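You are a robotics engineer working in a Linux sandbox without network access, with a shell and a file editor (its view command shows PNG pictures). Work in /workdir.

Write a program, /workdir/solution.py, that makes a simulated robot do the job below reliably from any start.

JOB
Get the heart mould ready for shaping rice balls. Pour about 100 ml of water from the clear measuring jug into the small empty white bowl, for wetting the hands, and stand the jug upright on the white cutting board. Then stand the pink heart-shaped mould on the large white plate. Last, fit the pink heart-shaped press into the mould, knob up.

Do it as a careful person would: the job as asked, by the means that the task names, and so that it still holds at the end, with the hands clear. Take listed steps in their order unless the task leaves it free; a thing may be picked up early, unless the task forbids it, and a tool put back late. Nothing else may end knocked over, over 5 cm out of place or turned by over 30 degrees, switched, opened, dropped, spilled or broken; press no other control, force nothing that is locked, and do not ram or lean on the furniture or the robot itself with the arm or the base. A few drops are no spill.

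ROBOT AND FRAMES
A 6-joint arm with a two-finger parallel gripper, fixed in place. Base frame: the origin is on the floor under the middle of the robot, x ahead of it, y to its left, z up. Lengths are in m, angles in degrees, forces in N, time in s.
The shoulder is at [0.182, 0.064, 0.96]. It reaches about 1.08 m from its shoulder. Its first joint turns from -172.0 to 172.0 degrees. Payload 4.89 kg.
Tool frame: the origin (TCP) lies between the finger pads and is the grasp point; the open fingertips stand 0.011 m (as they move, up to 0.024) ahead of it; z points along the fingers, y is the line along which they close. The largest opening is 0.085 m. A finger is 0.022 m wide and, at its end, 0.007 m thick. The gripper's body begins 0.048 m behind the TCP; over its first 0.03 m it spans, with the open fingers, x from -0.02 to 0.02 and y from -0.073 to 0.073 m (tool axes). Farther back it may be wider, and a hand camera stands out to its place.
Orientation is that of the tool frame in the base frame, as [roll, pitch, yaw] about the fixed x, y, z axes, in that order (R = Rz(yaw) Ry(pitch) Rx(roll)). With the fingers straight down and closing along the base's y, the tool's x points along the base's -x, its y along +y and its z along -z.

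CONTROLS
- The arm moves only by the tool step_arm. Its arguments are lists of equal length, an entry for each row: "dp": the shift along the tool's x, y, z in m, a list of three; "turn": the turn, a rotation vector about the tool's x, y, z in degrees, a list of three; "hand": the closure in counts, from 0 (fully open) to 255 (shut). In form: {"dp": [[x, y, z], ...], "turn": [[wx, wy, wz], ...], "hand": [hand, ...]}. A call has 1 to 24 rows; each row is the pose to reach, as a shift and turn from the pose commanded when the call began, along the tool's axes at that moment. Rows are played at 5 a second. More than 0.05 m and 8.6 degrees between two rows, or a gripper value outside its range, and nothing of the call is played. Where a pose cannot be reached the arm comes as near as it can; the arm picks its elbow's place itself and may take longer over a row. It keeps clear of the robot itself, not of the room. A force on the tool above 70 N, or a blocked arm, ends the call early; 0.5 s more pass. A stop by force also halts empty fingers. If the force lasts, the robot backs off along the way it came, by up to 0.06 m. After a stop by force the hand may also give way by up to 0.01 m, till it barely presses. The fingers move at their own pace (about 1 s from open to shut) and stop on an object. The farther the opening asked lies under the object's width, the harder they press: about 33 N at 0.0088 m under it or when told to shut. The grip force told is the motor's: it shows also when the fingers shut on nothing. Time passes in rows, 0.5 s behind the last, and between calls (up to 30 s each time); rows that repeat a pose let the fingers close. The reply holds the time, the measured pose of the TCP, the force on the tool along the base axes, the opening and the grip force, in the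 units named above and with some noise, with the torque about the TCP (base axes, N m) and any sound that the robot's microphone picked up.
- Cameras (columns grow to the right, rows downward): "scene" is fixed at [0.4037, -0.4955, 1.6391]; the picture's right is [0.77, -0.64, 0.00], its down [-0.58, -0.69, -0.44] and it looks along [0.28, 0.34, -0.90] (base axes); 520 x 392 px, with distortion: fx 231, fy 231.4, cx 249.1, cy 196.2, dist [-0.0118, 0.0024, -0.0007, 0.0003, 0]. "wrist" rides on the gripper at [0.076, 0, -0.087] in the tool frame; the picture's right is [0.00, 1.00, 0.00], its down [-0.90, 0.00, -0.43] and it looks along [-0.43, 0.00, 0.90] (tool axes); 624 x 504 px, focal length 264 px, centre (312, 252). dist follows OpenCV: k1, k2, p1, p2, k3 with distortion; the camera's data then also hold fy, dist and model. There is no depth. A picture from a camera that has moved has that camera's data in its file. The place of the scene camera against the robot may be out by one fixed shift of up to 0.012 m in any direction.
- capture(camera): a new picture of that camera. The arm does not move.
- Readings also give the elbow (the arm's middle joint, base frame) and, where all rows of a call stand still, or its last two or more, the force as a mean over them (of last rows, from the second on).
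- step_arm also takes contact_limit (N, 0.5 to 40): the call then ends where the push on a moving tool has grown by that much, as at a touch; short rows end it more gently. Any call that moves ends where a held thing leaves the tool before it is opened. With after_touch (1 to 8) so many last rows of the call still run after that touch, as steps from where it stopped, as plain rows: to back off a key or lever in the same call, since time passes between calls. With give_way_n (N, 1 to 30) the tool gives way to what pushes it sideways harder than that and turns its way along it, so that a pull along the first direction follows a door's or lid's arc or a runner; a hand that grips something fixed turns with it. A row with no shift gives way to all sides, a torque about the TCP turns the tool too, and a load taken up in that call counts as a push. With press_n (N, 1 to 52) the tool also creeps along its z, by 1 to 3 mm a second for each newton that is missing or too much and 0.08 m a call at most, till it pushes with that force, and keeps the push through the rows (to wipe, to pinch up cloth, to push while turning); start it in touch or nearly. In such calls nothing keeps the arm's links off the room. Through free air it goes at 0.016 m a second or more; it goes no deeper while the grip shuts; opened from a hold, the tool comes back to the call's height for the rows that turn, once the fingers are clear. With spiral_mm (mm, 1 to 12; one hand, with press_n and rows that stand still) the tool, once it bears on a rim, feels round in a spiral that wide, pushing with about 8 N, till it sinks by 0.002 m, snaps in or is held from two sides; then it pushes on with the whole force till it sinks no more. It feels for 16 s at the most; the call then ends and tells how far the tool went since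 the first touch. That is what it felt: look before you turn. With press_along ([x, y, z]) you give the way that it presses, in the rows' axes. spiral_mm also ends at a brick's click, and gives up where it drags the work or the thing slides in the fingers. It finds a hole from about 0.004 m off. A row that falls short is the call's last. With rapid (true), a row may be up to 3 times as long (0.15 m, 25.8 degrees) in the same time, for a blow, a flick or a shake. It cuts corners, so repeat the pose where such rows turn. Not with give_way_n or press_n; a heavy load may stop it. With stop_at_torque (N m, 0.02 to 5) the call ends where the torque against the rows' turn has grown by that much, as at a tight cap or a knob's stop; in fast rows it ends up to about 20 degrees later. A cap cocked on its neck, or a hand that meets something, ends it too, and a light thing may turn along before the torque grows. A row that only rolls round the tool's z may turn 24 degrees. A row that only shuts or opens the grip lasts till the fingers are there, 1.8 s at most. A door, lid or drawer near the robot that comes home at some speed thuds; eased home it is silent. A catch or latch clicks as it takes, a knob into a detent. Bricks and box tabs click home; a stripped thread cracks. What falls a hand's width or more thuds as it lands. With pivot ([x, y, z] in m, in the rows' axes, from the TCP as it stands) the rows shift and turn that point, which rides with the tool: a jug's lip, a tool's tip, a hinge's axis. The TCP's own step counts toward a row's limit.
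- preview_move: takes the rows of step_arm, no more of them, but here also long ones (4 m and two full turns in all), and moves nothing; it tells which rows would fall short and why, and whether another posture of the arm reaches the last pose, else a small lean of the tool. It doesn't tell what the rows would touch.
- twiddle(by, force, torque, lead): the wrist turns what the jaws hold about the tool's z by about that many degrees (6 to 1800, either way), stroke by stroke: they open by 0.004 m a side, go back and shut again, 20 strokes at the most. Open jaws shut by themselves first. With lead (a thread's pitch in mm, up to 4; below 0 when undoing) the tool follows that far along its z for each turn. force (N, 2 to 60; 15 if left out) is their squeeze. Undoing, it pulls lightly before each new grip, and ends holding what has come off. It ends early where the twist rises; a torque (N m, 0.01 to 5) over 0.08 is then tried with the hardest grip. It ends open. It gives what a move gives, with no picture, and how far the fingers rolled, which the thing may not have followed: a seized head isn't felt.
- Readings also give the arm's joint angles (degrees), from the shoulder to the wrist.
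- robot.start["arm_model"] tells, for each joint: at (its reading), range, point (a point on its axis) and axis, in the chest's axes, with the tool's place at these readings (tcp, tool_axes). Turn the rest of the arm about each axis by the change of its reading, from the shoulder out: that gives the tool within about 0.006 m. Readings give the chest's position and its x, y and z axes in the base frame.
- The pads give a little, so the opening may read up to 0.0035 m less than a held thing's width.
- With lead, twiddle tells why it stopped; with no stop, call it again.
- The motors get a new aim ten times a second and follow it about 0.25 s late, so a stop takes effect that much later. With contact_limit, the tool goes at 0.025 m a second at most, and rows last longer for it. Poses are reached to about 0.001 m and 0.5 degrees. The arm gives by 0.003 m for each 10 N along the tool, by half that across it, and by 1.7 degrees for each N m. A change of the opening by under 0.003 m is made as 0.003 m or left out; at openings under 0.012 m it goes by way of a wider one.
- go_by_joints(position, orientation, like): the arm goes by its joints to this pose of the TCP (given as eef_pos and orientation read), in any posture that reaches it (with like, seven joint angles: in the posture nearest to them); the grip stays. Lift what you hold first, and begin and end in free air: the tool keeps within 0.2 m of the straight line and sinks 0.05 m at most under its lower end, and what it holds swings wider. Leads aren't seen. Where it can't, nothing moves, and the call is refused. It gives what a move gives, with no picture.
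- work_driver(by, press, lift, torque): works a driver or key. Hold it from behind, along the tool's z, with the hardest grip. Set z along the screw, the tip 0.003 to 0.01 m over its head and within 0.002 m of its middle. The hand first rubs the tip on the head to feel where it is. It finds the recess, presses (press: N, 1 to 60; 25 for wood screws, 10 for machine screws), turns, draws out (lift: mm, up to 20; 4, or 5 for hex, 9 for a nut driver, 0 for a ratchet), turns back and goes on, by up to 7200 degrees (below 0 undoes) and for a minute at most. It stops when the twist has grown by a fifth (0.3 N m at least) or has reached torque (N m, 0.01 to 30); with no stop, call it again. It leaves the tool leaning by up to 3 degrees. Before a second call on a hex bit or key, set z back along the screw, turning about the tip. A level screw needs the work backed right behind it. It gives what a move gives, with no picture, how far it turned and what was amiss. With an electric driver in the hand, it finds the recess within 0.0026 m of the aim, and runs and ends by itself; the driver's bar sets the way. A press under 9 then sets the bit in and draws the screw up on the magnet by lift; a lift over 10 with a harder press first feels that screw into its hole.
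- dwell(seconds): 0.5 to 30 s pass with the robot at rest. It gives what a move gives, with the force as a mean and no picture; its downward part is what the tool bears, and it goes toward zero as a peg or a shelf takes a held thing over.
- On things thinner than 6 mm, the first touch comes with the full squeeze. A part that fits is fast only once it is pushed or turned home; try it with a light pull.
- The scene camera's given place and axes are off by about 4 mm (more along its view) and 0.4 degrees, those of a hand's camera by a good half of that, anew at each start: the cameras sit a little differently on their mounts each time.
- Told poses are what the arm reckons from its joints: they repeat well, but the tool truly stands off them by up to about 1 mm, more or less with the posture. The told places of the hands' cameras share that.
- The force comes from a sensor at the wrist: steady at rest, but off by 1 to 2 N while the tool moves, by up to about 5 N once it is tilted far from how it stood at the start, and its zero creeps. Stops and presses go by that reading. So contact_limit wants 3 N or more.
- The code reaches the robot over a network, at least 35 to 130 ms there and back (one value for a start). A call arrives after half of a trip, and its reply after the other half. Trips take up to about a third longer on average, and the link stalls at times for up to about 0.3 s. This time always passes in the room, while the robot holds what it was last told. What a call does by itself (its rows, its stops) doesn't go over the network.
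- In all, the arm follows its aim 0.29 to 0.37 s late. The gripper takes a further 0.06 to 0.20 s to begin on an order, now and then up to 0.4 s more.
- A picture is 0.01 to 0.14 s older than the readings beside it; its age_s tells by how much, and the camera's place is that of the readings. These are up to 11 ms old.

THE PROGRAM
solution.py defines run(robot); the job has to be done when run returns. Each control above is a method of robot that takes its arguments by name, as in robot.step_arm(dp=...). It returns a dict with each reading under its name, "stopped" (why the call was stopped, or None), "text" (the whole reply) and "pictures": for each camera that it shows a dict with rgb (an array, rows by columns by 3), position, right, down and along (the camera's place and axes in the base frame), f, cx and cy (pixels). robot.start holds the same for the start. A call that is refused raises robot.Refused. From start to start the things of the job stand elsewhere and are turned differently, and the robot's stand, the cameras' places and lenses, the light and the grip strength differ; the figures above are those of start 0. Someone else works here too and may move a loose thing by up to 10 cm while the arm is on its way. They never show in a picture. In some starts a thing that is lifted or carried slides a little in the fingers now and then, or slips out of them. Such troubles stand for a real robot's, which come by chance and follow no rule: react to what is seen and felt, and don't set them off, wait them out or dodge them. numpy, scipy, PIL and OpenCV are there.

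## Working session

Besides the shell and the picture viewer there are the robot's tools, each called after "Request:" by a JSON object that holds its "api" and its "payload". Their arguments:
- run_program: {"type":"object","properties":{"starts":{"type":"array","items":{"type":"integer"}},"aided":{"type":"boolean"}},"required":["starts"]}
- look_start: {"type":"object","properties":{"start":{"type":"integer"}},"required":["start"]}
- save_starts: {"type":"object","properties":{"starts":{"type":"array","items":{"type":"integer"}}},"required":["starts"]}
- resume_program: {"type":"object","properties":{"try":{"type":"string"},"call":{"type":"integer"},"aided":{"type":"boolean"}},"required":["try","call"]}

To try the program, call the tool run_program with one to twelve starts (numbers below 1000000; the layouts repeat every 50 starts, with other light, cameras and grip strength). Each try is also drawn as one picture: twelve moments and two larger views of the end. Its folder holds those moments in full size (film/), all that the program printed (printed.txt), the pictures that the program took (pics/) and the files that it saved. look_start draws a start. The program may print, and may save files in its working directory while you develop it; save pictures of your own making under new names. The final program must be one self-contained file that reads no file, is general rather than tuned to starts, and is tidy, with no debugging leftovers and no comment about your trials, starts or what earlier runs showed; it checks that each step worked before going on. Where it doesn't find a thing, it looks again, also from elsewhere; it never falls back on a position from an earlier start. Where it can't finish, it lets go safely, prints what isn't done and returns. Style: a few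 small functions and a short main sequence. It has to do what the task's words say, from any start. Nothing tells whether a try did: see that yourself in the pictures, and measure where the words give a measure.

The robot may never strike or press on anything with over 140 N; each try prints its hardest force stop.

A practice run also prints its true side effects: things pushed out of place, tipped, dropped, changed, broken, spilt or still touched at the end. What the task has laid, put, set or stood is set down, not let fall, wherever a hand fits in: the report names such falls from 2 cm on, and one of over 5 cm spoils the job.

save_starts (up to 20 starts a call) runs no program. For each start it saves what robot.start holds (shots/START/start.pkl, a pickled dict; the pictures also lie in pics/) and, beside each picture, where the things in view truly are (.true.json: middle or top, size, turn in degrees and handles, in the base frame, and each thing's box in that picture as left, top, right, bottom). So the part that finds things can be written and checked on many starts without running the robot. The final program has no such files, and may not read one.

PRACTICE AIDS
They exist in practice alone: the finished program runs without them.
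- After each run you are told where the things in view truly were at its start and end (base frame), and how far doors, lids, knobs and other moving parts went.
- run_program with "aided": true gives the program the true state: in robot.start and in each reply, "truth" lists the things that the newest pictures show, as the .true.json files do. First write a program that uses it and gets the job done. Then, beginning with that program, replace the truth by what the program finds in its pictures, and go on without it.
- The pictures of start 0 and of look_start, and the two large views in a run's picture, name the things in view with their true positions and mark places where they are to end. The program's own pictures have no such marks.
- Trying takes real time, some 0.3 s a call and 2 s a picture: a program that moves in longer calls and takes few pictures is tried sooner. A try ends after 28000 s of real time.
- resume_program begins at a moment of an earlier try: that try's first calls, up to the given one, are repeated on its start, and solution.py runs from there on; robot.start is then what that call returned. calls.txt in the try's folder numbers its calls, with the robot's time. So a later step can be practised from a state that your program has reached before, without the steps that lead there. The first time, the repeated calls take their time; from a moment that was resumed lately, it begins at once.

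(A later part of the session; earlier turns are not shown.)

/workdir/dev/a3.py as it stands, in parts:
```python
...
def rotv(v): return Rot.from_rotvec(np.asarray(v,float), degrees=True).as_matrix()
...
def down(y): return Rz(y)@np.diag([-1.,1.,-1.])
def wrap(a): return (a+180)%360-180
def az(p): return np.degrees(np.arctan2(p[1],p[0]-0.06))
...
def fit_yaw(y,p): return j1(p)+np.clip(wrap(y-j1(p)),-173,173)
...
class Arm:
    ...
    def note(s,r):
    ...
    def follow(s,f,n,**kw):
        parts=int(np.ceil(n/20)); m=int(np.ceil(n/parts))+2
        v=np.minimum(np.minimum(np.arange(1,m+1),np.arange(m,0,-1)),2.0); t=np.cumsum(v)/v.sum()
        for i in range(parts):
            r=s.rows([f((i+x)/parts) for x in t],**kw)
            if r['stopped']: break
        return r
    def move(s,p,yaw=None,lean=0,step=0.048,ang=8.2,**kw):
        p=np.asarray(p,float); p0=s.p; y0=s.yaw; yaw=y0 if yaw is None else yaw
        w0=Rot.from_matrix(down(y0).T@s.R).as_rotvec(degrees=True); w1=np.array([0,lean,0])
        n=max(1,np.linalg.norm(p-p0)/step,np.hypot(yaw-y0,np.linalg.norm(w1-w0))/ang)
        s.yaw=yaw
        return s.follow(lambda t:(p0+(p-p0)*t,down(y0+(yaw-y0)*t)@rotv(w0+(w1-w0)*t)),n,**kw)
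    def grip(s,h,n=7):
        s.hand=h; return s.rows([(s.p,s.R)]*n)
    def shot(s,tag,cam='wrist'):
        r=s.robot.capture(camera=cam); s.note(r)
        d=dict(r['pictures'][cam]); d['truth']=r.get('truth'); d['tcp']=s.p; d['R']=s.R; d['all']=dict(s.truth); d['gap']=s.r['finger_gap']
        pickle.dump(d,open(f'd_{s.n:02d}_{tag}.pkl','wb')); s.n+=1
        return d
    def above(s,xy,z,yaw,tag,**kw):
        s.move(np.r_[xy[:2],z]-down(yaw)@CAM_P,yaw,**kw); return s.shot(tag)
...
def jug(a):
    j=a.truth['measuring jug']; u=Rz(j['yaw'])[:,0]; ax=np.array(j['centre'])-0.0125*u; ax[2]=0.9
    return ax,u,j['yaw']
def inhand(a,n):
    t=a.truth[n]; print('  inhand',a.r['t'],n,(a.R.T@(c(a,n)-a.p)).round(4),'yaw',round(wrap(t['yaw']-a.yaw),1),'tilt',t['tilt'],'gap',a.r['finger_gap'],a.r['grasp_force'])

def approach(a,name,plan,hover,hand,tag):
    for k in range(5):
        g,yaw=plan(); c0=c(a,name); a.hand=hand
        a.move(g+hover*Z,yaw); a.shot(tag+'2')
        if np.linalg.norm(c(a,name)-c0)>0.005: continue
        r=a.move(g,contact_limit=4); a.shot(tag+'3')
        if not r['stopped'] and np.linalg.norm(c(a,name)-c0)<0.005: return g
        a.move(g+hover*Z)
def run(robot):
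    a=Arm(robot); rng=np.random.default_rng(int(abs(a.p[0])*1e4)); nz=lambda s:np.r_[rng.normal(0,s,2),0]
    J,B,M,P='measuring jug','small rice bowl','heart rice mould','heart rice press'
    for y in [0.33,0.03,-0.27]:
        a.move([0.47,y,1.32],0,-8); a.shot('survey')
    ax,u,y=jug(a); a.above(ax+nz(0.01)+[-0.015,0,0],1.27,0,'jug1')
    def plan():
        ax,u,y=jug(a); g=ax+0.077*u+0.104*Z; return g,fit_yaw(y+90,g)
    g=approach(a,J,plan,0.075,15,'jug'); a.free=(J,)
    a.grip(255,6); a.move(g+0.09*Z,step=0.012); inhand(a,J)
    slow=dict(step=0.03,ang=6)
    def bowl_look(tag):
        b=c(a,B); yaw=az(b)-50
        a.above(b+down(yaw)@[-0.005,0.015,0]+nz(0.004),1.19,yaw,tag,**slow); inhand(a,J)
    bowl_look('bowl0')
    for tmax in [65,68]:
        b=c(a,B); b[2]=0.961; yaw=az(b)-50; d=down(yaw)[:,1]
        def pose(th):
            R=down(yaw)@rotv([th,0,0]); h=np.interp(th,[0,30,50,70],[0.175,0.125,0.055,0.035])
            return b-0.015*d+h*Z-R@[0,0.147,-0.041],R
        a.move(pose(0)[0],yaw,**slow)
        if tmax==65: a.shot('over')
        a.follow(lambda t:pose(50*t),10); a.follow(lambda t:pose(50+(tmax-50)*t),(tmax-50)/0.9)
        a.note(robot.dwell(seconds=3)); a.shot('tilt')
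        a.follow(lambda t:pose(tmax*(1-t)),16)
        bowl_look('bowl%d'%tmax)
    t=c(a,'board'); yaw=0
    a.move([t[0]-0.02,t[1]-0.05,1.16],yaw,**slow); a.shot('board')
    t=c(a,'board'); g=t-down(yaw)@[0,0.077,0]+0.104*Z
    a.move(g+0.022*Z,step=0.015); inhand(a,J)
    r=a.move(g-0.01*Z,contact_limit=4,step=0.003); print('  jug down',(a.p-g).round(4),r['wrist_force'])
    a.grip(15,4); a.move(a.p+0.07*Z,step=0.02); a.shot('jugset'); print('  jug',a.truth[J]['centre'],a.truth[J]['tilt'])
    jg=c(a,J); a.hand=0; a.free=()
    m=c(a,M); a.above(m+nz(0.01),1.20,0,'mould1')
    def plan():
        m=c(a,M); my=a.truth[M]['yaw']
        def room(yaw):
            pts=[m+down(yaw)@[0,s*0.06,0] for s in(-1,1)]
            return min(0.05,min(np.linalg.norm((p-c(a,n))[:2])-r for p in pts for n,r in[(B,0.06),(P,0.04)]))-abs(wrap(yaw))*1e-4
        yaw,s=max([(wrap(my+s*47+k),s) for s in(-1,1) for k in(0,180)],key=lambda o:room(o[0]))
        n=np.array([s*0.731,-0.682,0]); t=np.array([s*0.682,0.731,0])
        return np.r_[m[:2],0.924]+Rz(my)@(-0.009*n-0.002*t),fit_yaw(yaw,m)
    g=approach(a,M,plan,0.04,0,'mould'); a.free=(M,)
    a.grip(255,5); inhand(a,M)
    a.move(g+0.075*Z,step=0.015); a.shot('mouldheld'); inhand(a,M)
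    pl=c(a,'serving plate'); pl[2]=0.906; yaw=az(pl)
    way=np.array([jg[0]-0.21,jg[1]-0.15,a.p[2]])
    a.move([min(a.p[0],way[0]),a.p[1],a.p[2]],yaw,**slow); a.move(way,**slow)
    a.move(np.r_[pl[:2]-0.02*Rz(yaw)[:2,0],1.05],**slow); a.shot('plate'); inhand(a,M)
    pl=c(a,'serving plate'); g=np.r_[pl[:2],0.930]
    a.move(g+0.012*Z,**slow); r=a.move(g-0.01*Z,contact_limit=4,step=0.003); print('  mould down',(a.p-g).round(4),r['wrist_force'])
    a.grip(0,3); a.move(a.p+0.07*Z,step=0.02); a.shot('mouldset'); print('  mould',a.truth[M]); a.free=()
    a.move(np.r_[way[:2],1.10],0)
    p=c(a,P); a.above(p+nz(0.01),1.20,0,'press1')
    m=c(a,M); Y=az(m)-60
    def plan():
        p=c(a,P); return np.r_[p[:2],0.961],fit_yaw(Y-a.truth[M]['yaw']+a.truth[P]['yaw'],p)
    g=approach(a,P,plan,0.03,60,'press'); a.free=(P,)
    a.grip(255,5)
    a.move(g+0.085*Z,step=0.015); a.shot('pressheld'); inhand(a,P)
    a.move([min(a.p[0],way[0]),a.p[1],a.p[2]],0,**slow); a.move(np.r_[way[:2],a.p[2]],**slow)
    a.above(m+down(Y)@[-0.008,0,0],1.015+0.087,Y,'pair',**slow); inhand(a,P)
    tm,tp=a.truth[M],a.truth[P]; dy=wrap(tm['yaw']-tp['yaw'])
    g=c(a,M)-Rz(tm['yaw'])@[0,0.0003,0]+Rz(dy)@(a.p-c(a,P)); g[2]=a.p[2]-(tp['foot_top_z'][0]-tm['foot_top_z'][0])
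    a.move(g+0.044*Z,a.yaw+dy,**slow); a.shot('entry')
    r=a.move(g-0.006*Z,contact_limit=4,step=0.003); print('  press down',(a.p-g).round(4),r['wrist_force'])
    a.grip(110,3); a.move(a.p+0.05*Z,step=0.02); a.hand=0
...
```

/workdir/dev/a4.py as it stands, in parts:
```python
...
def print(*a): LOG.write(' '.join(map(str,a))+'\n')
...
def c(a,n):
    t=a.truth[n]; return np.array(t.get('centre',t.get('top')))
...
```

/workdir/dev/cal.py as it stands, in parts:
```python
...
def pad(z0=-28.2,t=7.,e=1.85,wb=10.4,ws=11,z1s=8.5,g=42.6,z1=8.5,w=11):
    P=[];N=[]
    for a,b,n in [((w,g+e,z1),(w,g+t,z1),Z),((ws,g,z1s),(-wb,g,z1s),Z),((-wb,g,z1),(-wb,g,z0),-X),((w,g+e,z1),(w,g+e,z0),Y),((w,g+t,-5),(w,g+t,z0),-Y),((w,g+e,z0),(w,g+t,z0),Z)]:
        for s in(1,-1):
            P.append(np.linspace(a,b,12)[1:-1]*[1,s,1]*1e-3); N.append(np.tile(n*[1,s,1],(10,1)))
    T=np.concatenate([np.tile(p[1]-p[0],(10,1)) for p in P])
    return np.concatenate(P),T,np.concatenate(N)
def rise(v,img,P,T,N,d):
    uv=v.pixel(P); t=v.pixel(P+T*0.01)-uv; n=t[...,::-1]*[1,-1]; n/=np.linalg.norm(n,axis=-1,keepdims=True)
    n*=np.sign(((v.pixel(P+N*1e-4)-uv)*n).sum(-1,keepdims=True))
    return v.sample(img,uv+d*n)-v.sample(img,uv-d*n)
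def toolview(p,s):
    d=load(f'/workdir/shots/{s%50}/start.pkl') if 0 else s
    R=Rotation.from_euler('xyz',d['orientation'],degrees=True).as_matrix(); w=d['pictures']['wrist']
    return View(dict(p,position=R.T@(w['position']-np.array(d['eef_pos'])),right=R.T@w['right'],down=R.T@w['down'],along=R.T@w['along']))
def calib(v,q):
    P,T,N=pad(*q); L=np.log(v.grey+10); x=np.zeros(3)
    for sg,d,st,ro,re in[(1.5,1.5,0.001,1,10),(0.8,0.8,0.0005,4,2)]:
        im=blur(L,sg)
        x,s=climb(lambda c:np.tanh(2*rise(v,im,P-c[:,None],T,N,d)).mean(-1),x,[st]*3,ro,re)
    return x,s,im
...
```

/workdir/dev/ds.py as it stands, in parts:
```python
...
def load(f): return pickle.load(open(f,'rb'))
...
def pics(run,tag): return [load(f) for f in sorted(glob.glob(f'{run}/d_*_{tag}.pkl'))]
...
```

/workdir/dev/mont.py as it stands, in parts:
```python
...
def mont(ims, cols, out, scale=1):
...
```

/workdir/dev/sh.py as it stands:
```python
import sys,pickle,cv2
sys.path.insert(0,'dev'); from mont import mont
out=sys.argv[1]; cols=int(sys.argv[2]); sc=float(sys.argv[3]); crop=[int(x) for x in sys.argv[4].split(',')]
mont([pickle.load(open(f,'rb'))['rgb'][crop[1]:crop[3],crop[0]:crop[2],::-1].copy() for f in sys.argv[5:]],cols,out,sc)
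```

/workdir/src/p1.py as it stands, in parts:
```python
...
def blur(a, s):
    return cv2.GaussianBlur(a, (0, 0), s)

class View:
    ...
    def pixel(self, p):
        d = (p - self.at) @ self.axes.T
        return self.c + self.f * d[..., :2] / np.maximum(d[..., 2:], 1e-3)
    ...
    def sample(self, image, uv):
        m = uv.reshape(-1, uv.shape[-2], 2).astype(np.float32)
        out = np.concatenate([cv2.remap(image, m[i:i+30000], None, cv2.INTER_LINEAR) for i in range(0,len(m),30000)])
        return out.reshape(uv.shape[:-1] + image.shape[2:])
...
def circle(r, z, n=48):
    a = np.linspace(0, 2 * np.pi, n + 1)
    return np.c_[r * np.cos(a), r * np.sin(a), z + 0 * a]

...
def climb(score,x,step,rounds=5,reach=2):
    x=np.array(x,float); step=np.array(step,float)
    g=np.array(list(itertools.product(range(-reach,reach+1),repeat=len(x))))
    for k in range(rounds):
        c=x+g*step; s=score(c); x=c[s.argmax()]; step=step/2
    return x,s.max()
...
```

View /workdir/view/a.png

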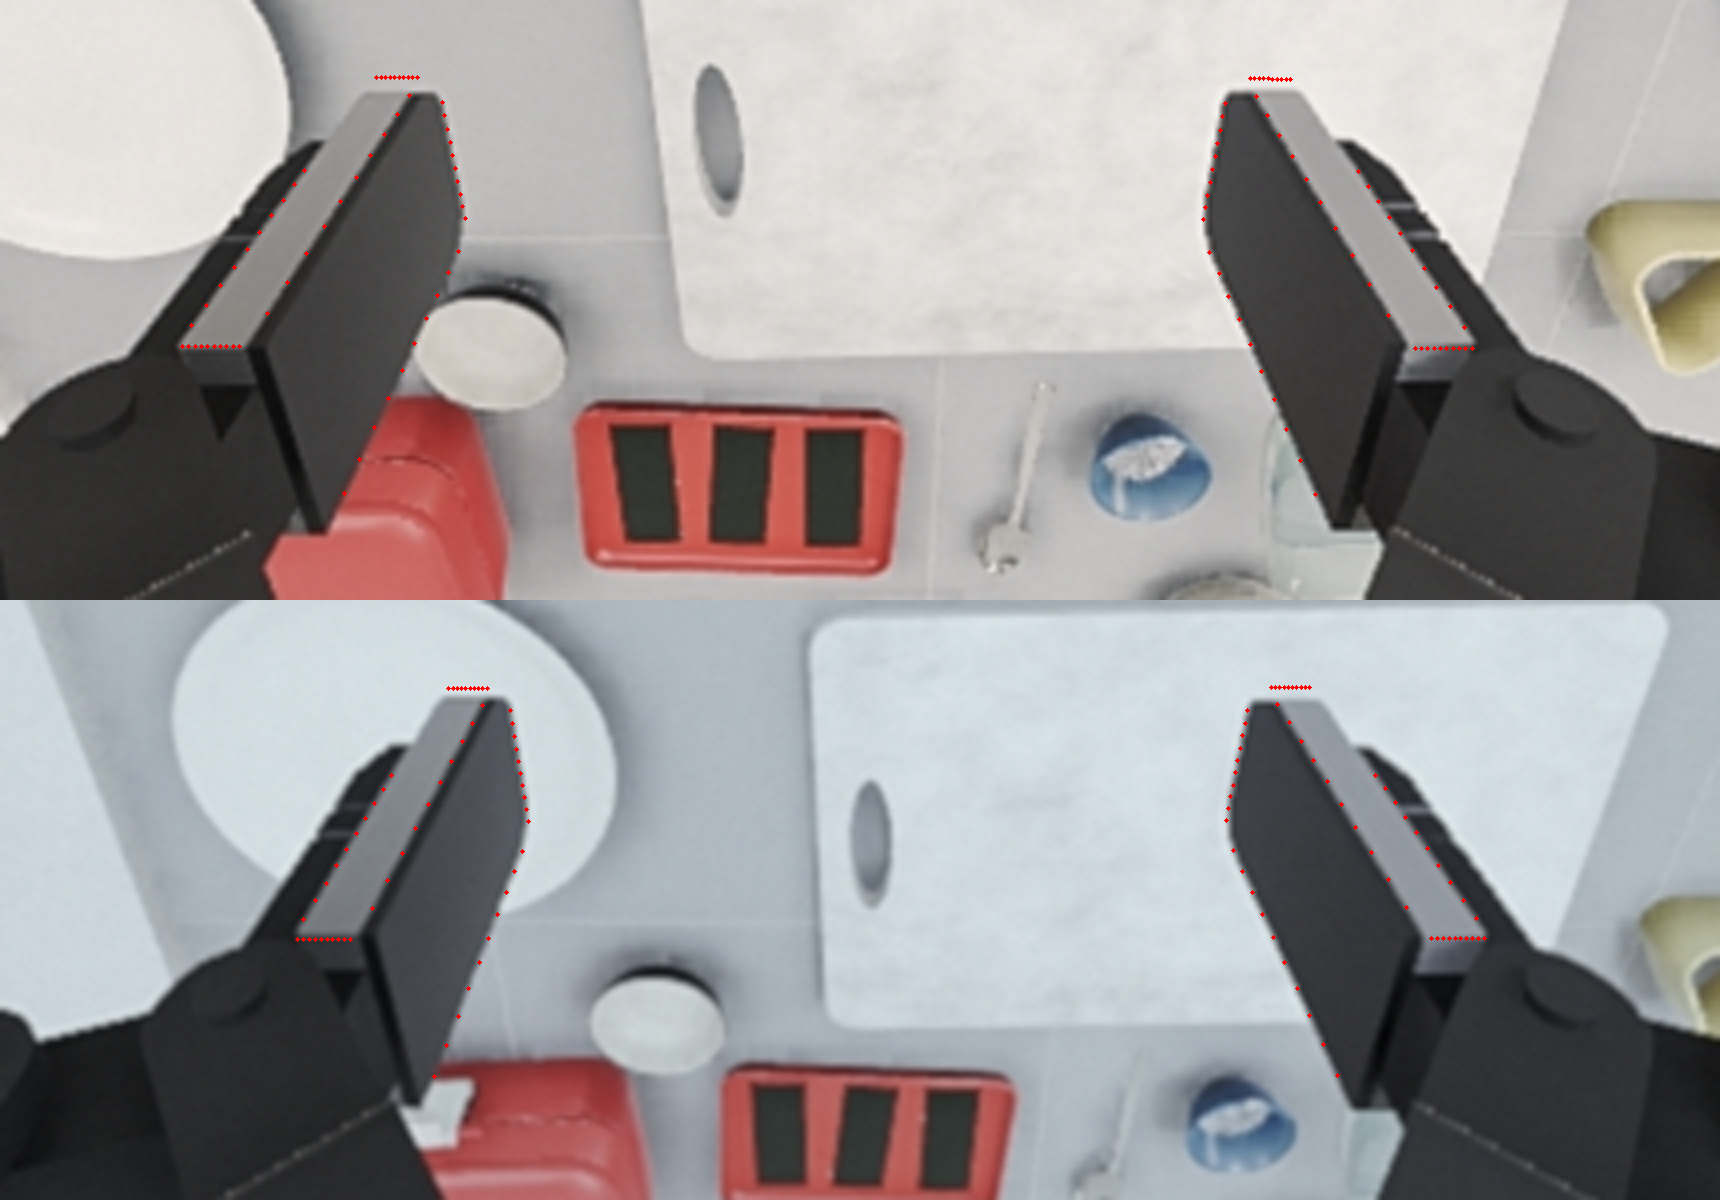

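```bash
cd /workdir; cat > /tmp/t.py <<'E'
import sys,time; sys.path[:0]=['src','dev']
from cal import *
S=[load(f'shots/{s}/start.pkl') for s in range(30)]; V=[toolview(d['pictures']['wrist'],d) for d in S]
q=np.array([-28.2,7,1.85,10.4,11,8.5]); X0=[calib(v,q)[0] for v in V]; X0=X0-np.mean(X0,0)
def pad2(z1,z0,t,e,w,wb,g):
    return pad(z0,t,e,wb,w,z1,g,z1,w)
def simplex(f,q,s): return minimize(f,q,method='Nelder-Mead',options=dict(initial_simplex=np.r_[[q],q+s*np.eye(len(q))],xatol=0.01,fatol=1e-5))
q=np.array([10.5,-26.2,7,1.7,10,11,42.6])
for sg in(3,2,1.5,1,0.8,0.8,0.8):
    I=[blur(np.log(v.grey+10),sg) for v in V]
    def f(q):
        P,T,N=pad2(*q); return -np.mean([np.tanh(2*rise(v,im,P-x,T,N,sg)).mean() for v,x,im in zip(V,X0,I)])
    o=simplex(f,q,0.4); q=o.x; P,T,N=pad2(*q)
    X0=np.array([climb(lambda c:np.tanh(2*rise(v,im,P-c[:,None],T,N,sg)).mean(-1),x,[0.0005]*3,4)[0] for v,x,im in zip(V,X0,I)])
    print(q.round(2),o.fun,X0.mean(0)*1e3,X0.std(0)*1e3); X0-=X0.mean(0)
ims=[]
for k in(4,13):
    v=V[k]; im=cv2.resize(v.rgb[270:420,100:530,::-1].astype(np.uint8),None,fx=4,fy=4,interpolation=cv2.INTER_CUBIC)
    for uv in (v.pixel(P-X0[k])+0.5-[100,270])*4: cv2.circle(im,tuple(uv.astype(int)),2,(0,0,255),-1)
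    ims.append(im)
mont(ims,1,'view/a.png',0.8)
E
python3 /tmp/t.py
```

```text
[ 10.15 -25.16   7.38   2.66   9.26  10.28  42.41] -0.7361936569213867 [ 0.0375  0.0979 -0.0146] [1.7421 1.5582 2.6535]
[  9.86 -24.96   7.88   2.71   9.44   9.95  42.22] -0.723988950252533 [-0.      0.0729 -0.0062] [1.7422 1.5604 2.6232]
[  9.94 -24.86   8.03   2.71   9.41   9.98  42.25] -0.71729576587677 [0.0083 0.0583 0.0063] [1.7575 1.5579 2.6219]
[ 10.03 -24.88   8.11   2.69   9.43  10.    42.26] -0.6952114105224609 [0.0146 0.0563 0.0042] [1.7379 1.5604 2.5885]
[ 10.03 -24.84   8.14   2.71   9.39  10.02  42.27] -0.6756729483604431 [0.0021 0.0438 0.    ] [1.7385 1.5698 2.6012]
[ 10.04 -24.82   8.16   2.72   9.36  10.03  42.27] -0.676444411277771 [-0.0062  0.0521  0.    ] [1.7395 1.5608 2.6003]
[ 10.03 -24.81   8.17   2.73   9.36  10.01  42.26] -0.6765366792678833 [-0.0042  0.0604  0.0021] [1.7395 1.5617 2.5999]
```

View /workdir/view/a.png

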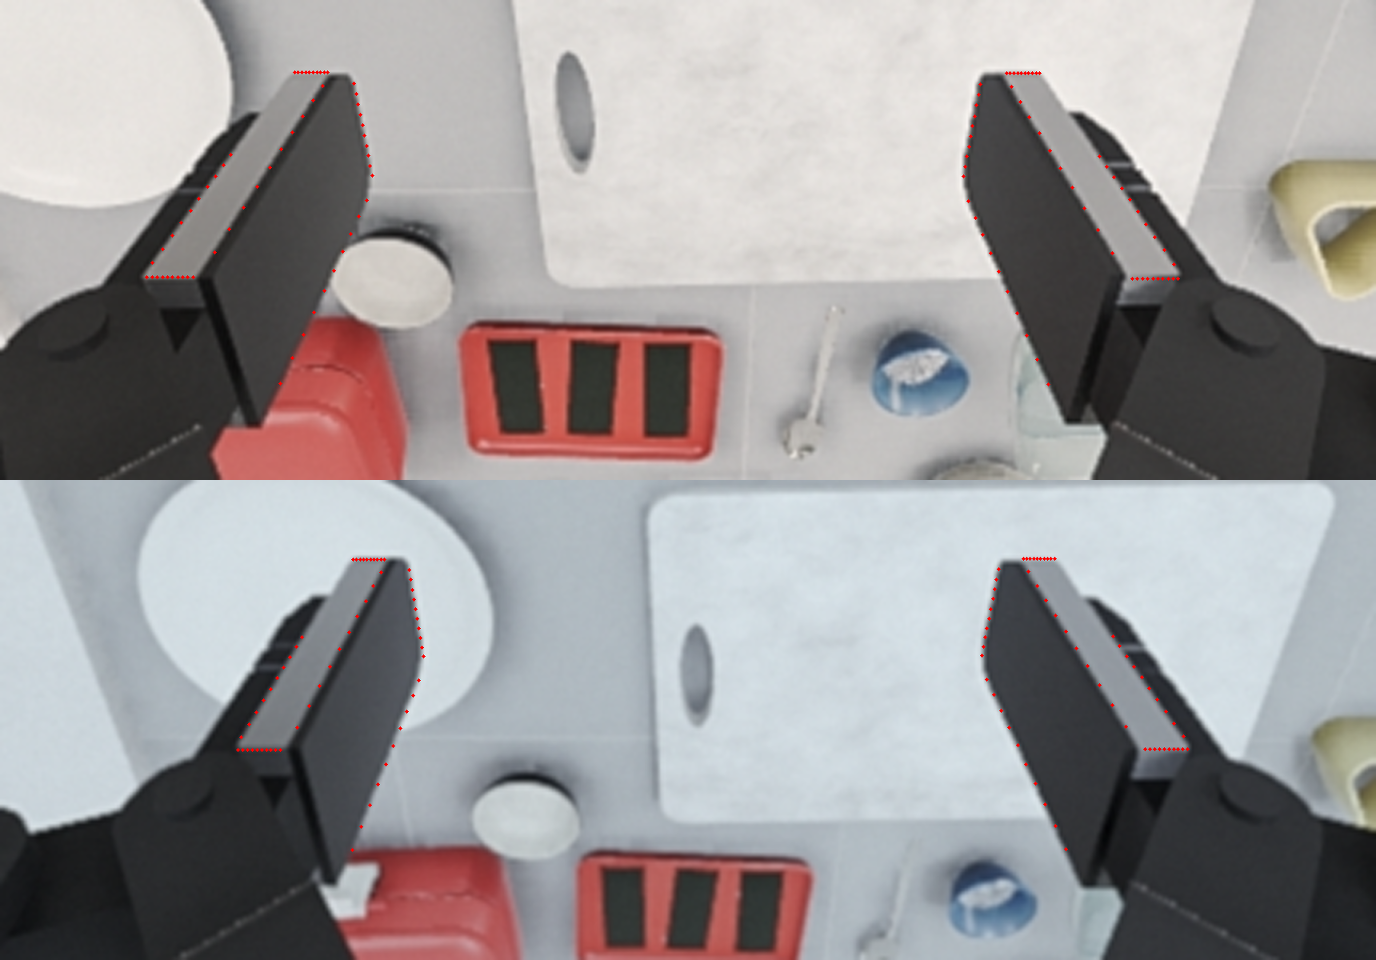

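```bash
cd /workdir; cat > dev/ds2.py <<'E'
import sys,time,os; sys.path[:0]=['/workdir/src','/workdir/dev']
from cal import *
def _off(r):
    s=int(r.split('start')[1]); o=[]
    for p in pics(r,'survey'):
        R=p['R']; v=View(dict(p,position=R.T@(p['position']-p['tcp']),right=R.T@p['right'],down=R.T@p['down'],along=R.T@p['along']))
        o.append(calib(v,(-24.8,8.17,2.73,10.0,9.4,10.0,42.26,10.0,9.4))[0])
    return np.mean(o,0)
ALL=RUNS+sorted(glob.glob('/workdir/runs/010_*'))
if os.path.exists('/workdir/dev/off.pkl'): OFF=load('/workdir/dev/off.pkl')
else:
    OFF={r:_off(r) for r in RUNS}
    for r in ALL[len(RUNS):]: OFF[r]=OFF[r.replace('010_','009_')]
    pickle.dump(OFF,open('/workdir/dev/off.pkl','wb'))
def cpics(r,tag):
    return [dict(p,position=p['position']+p['R']@OFF[r]) for p in pics(r,tag)]
def simplex(f,q,s): return minimize(f,q,method='Nelder-Mead',options=dict(initial_simplex=np.r_[[q],q+s*np.eye(len(q))],xatol=0.01,fatol=1e-5))
E
cat > /tmp/t.py <<'E'
import sys; sys.path[:0]=['src','dev']
from ds2 import *
def ringfit(V,c,r,z):
    a=np.linspace(0,2*np.pi,73)[:-1]; U=np.c_[np.cos(a),np.sin(a),0*a]; T=np.cross(Z,U)*0.01
    I=[blur(np.log(v.grey+10),1) for v in V]
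    def f(q):
        P=np.r_[q[:2],q[3]]*1e-3+U*q[2]*1e-3
        return -np.mean([np.tanh(8*rise(v,im,P,T,-U,1)*v.sample(v.free,v.pixel(P))).mean() for v,im in zip(V,I)])
    o=simplex(f,np.r_[c[:2],r,z]*1e3,2); return o.x-np.r_[c[:2]*1e3,0,0],o.fun
for n,rad,z,tags in(('small rice bowl',0.058,0.961,('survey','jug1','bowl0')),('serving plate',0.099,0.92,('survey','jug1'))):
  O=[]
  for r in RUNS:
    o=[]
    for g in(pics,cpics):
        P=sum((g(r,t) for t in tags),[]); x,s=ringfit([View(p) for p in P],tr(P[2],n)[0],rad,z); o+=[*x,s]
    O.append(o)
  O=np.array(O); print(O.round(1)); print(O.mean(0),O.std(0))
E
python3 /tmp/t.py
```

```text
[[ -0.1   1.2  59.4 958.1  -0.6  -0.2  -1.   59.2 959.8  -0.6]
 [  3.4   1.8  59.2 954.4  -0.6   1.6   0.5  59.4 959.   -0.6]
 [ -1.3  -0.5  59.5 962.7  -0.5   0.3  -0.4  59.3 960.5  -0.6]
 [  0.5   0.7  59.  960.9  -0.7   0.7   0.5  59.  959.7  -0.7]
 [ -1.8   2.2  59.6 960.5  -0.5  -1.3   2.   59.5 958.8  -0.5]
 [ -2.8  -2.9  59.3 960.5  -0.4   0.4  -0.9  59.3 958.5  -0.5]
 [  0.7  -0.5  59.  959.6  -0.6   0.3  -0.5  59.  960.6  -0.6]
 [ -0.4  -2.5  58.3 963.6  -0.3   0.5  -0.9  59.2 959.2  -0.4]
 [ -1.2  -2.1  59.4 964.   -0.5   0.5   0.3  59.2 959.6  -0.5]
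 [  0.4   1.8  59.3 961.7  -0.6   0.3   0.7  59.  960.3  -0.6]
 [  2.3   3.7  60.5 954.2  -0.5  -1.3   0.9  59.7 958.1  -0.6]
 [  1.7  -1.6  59.2 959.3  -0.5   1.2   0.4  59.3 959.4  -0.6]
 [ -0.4   1.4  59.4 960.7  -0.7   1.3   0.7  59.2 958.8  -0.6]
 [  1.6   0.3  59.1 958.3  -0.6   1.7  -0.3  59.1 959.3  -0.6]
 [ -0.9   1.3  59.3 956.3  -0.7  -0.3   0.3  59.2 959.9  -0.7]
 [ -0.6  -1.1  59.1 961.3  -0.6  -0.8  -0.4  59.1 959.6  -0.6]]
[  0.0655   0.1905  59.283  959.7549  -0.5536   0.3109   0.1198  59.2468 959.4387  -0.58  ] [1.5497 1.8291 0.4174 2.818  0.0983 0.8747 0.7795 0.178  0.6886 0.0678]
[[  0.1   2.4  99.9 919.3  -0.7   1.4   0.2  99.8 920.7  -0.7]
 [  4.5   2.  100.2 916.5  -0.8   3.1  -0.3 100.2 920.8  -0.8]
 [ -2.3  -1.6  99.3 926.1  -0.7  -0.6  -0.8  99.4 923.6  -0.7]
 [  0.5   0.4  99.9 920.7  -0.8   1.   -0.1 100.  919.2  -0.8]
 [ -3.2   0.4  99.8 919.   -0.8  -2.5   0.6  99.8 916.9  -0.8]
 [ -3.8  -5.   99.8 922.3  -0.7  -0.9  -3.1  99.9 920.4  -0.7]
 [  0.3  -1.   99.2 921.4  -0.7  -0.2  -1.1  99.1 922.7  -0.7]
 [  1.6  -2.5  99.9 921.8  -0.6   0.8  -0.5  99.9 921.1  -0.6]
 [ -1.8  -3.3  99.3 926.6  -0.7  -1.2  -0.4  99.3 921.6  -0.7]
 [  1.5   1.1 100.1 920.1  -0.8   1.5   0.5 100.1 919.   -0.8]
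 [ -0.2   3.6  99.5 915.3  -0.7  -2.9  -1.   99.7 917.3  -0.7]
 [  1.4  -2.4  99.4 920.5  -0.8   0.9  -0.6  99.8 920.8  -0.8]
 [ -0.2  -0.1 100.2 921.5  -0.6   1.9   0.3 100.  919.5  -0.6]
 [  1.3  -0.7  99.9 919.2  -0.8   1.5  -1.2  99.9 920.2  -0.8]
 [ -0.8   0.7  99.9 915.7  -0.8  -0.1   0.   99.8 919.6  -0.8]
 [ -0.9  -1.5  99.6 921.3  -0.8  -1.4  -0.9  99.7 919.7  -0.8]]
[ -0.1172  -0.4695  99.732  920.453   -0.7312   0.1439  -0.5119  99.7666 920.1915  -0.7322] [2.0021 2.1605 0.3135 3.0373 0.0646 1.5941 0.8702 0.281  1.6741 0.0643]
```

```bash
cd /workdir; python3 dev/sh.py view/a.png 4 1.5 160,30,470,340 runs/009_start{4,9,13}/d_*_{mould1,press1,pair,entry}.pkl runs/010_start9/d_*.pkl 2>&1 | tail -1; ls runs/010_start9 runs/010_start14
```

```text
FileNotFoundError: [Errno 2] No such file or directory: 'runs/009_start9/d_*_entry.pkl'
runs/010_start14:
calls.txt
d_00_survey.pkl
d_01_mould2.pkl
d_02_mould3.pkl
d_03_mould2.pkl
d_04_mould3.pkl
d_05_mould2.pkl
d_06_mould3.pkl
d_07_mould2.pkl
d_08_mould3.pkl
d_09_mould2.pkl
d_10_mould3.pkl
d_11_mouldheld.pkl
d_12_mouldheld.pkl
d_13_press1.pkl
d_14_press2.pkl
d_15_press3.pkl
d_16_pressheld.pkl
d_17_pressheld.pkl
d_18_pressheld.pkl
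d_19_pressheld.pkl
film
film.png
hist.pkl
log.txt
pics
printed.txt
solution.py

runs/010_start9:
calls.txt
d_00_survey.pkl
d_01_mould2.pkl
d_02_mould3.pkl
d_03_mouldheld.pkl
d_04_mouldheld.pkl
d_05_press1.pkl
d_06_press2.pkl
d_07_press3.pkl
d_08_pressheld.pkl
d_09_pressheld.pkl
d_10_pressheld.pkl
d_11_pressheld.pkl
film
film.png
hist.pkl
log.txt
pics
printed.txt
solution.py
```

View /workdir/view/a.png

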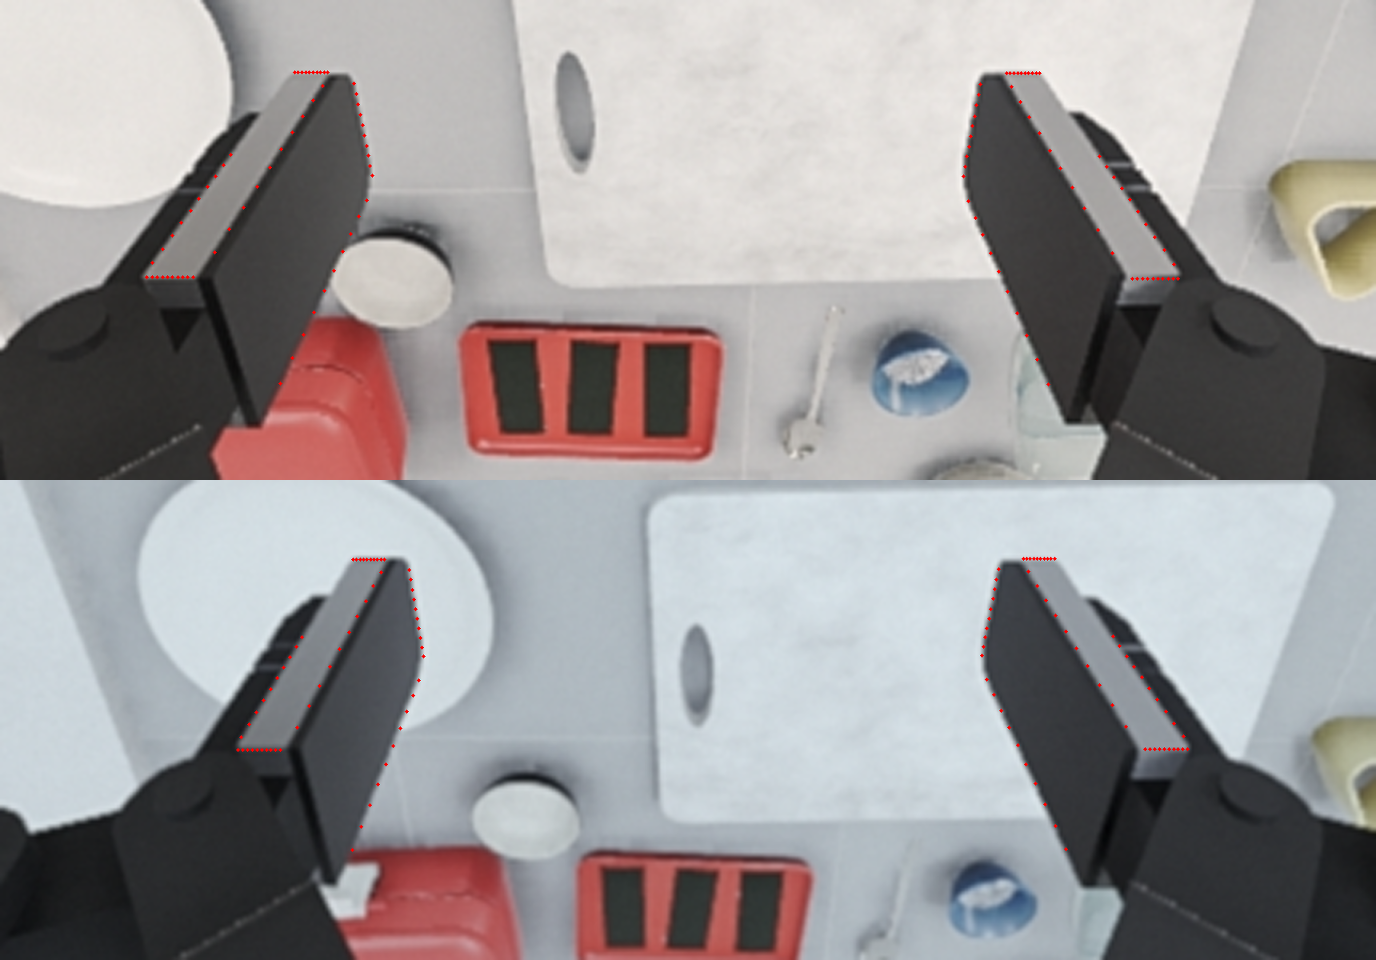

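```bash
cd /workdir; python3 - <<'E'
import sys; sys.path[:0]=['src','dev']
from ds2 import *
ims=[]
for r in ['009_start4','009_start14','008_start7']:
  row=[];row2=[]
  for t in ('press2','pair','entry','final'):
    p=cpics('/workdir/runs/'+r,t)[-1]; im=p['rgb'][50:350,160:470]; row.append(im[...,::-1].copy())
    f=p['rgb'].astype(np.float32); f/=np.median(f[:250].reshape(-1,3),0); k=((f[...,0]+f[...,2])/2-f[...,1])[50:350,160:470]
    row2.append(np.clip(40+k*900,0,255).astype(np.uint8))
  ims+=row+(row2 if r!='009_start14' else [])
mont(ims,4,'view/a.png',1.3)
E
```

```text
(no output)
```

View /workdir/view/a.png

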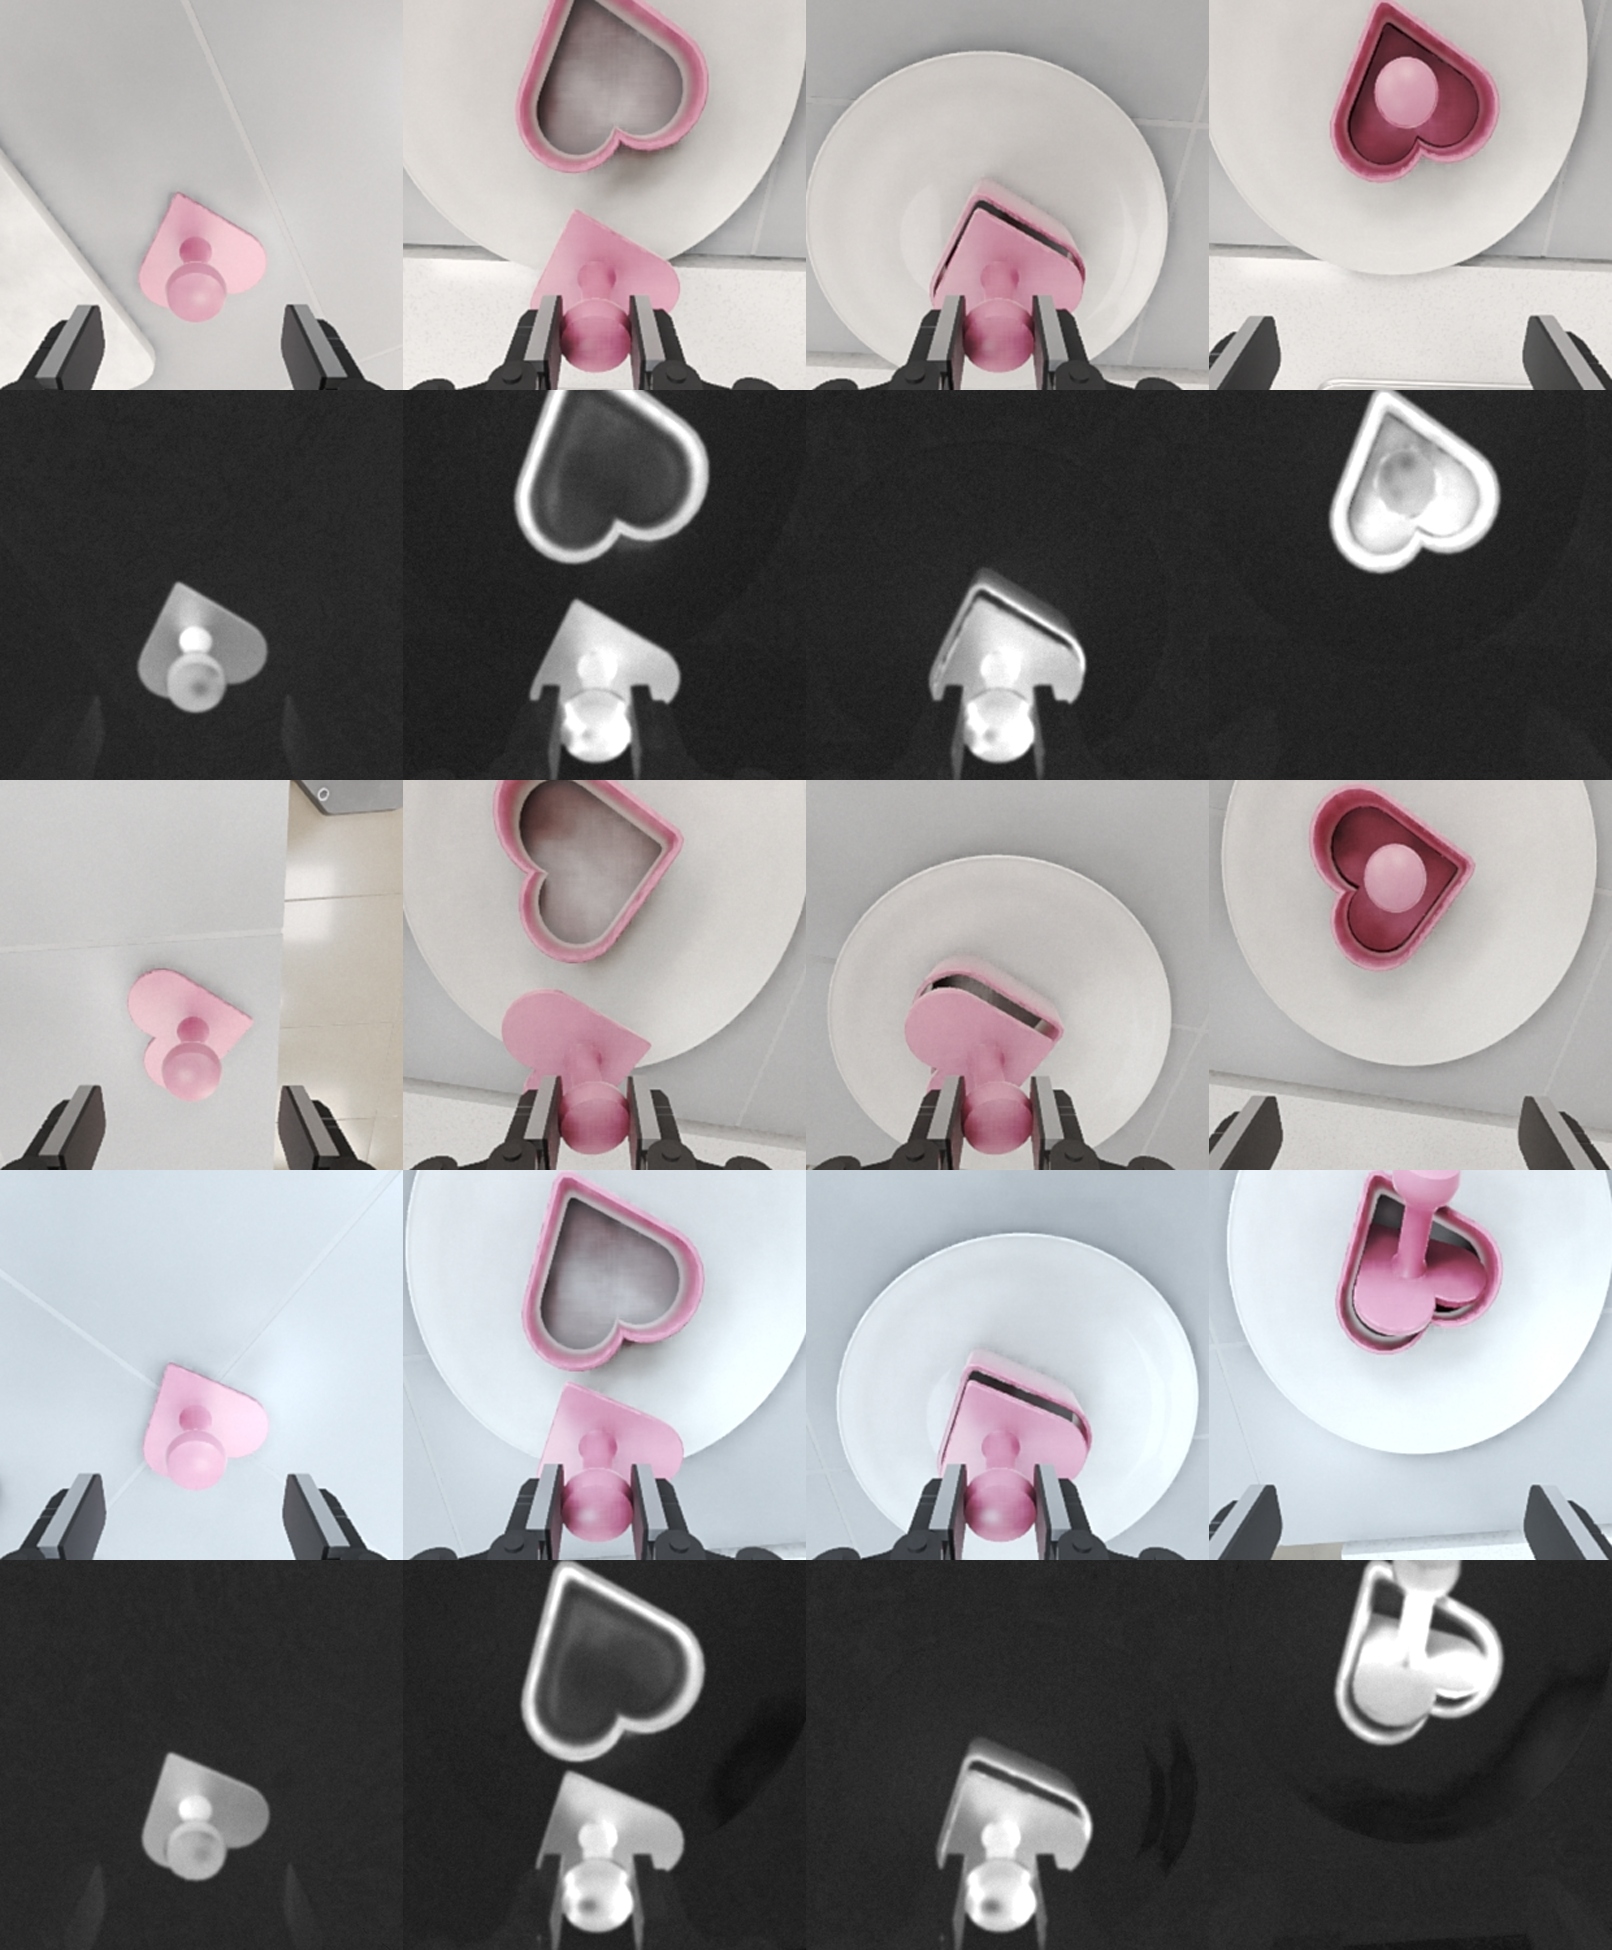

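```bash
cd /workdir; python3 - <<'E'
s=open('dev/a3.py').read(); s=s[:s.index('def run(robot):')]
s+='''
J,B,M,P='measuring jug','small rice bowl','heart rice mould','heart rice press'
def calib(a):
    ax,u,y=jug(a)
    for o in ([0,0,0],[0,0.1,0],[0,-0.1,0]): a.above(ax+o,1.27,0,'jug1')
    def plan():
        ax,u,y=jug(a); g=ax+0.077*u+0.104*Z; return g,fit_yaw(y+90,g)
    g=approach(a,J,plan,0.075,15,'jug'); a.free=(J,)
    a.grip(255,6); a.shot('jugshut'); a.move(g+0.09*Z,step=0.012); inhand(a,J)
    slow=dict(step=0.03,ang=6)
    def bowl_look(tag):
        b=c(a,B); yaw=az(b)-50
        for o in ([-0.005,0.015,0],[0.0,0.10,0],[0.0,-0.09,0]): a.above(b+down(yaw)@o,1.18,yaw,tag,**slow)
        inhand(a,J)
    bowl_look('bowl0')
    for tmax in [61,63,65,67,69,71,73]:
        b=c(a,B); b[2]=0.961; yaw=az(b)-50; d=down(yaw)[:,1]
        def pose(th):
            R=down(yaw)@rotv([th,0,0]); h=np.interp(th,[0,30,50,70],[0.175,0.125,0.055,0.035])
            return b-0.015*d+h*Z-R@[0,0.147,-0.041],R
        a.move(pose(0)[0],yaw,**slow)
        a.follow(lambda t:pose(50*t),10); a.follow(lambda t:pose(50+(tmax-50)*t),(tmax-50)/0.9)
        for k in range(4):
            r=robot_.dwell(seconds=1.5); a.note(r); print('   dwell',tmax,r['mean force'],r['ft_torque'])
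        a.shot('tilt%d'%tmax); inhand(a,J)
        a.follow(lambda t:pose(tmax*(1-t)),16)
        bowl_look('bowl%d'%tmax)
    t=c(a,'board'); yaw=0
    a.move([t[0]-0.02,t[1]-0.05,1.16],yaw,**slow); a.shot('board')
    t=c(a,'board'); g=t-down(yaw)@[0,0.077,0]+0.104*Z
    a.move(g+0.022*Z,step=0.015)
    r=a.move(g-0.01*Z,contact_limit=4,step=0.003)
    a.grip(15,4); a.move(a.p+0.07*Z,step=0.02); a.shot('jugset')
    ax,u,y=jug(a)
    for o in ([0,0,0],[0,0.1,0],[0,-0.1,0]): a.above(ax+o-[0.02,0,0],1.27,0,'jugend')
def presstest(a):
    p=c(a,P); a.above(p,1.20,0,'press1')
    for rep in range(2):
        if a.truth[P]['tilt']>5: break
        def plan():
            p=c(a,P); return np.r_[p[:2],0.951],fit_yaw(wrap(a.truth[P]['yaw']+47+rep*86),p) 
        g=approach(a,P,plan,0.04,100,'press'); a.free=(P,)
        a.grip(255,5); a.shot('pressshut'); inhand(a,P)
        a.move(g+0.075*Z,step=0.015); a.shot('pressheld'); inhand(a,P)
        for k in range(8):
            a.move(g+0.075*Z+[0.08*(k%2==0),-0.2*(k%2==0),0],step=0.02); a.shot('pressheld'); inhand(a,P)
            if a.r['finger_gap']<0.01: break
        else:
            a.move(g+0.025*Z,step=0.02); a.move(g-0.005*Z,contact_limit=4,step=0.003); print('down',a.p-g)
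        a.grip(100,3); a.move(np.r_[a.p[:2],1.04]); a.free=(); a.above(c(a,P),1.2,a.yaw,'press1')
def run(robot):
    global robot_; robot_=robot
    a=Arm(robot); x=round(a.p[0],3)
    for y in [-0.27,0.03,0.33]:
        a.move([0.47,y,1.32],0,-8); a.shot('survey')
    (calib if x in (0.559,0.476) else presstest)(a)
'''
open('dev/a5.py','w').write(s); open('solution.py','w').write(s)
E
```

```text
(no output)
```

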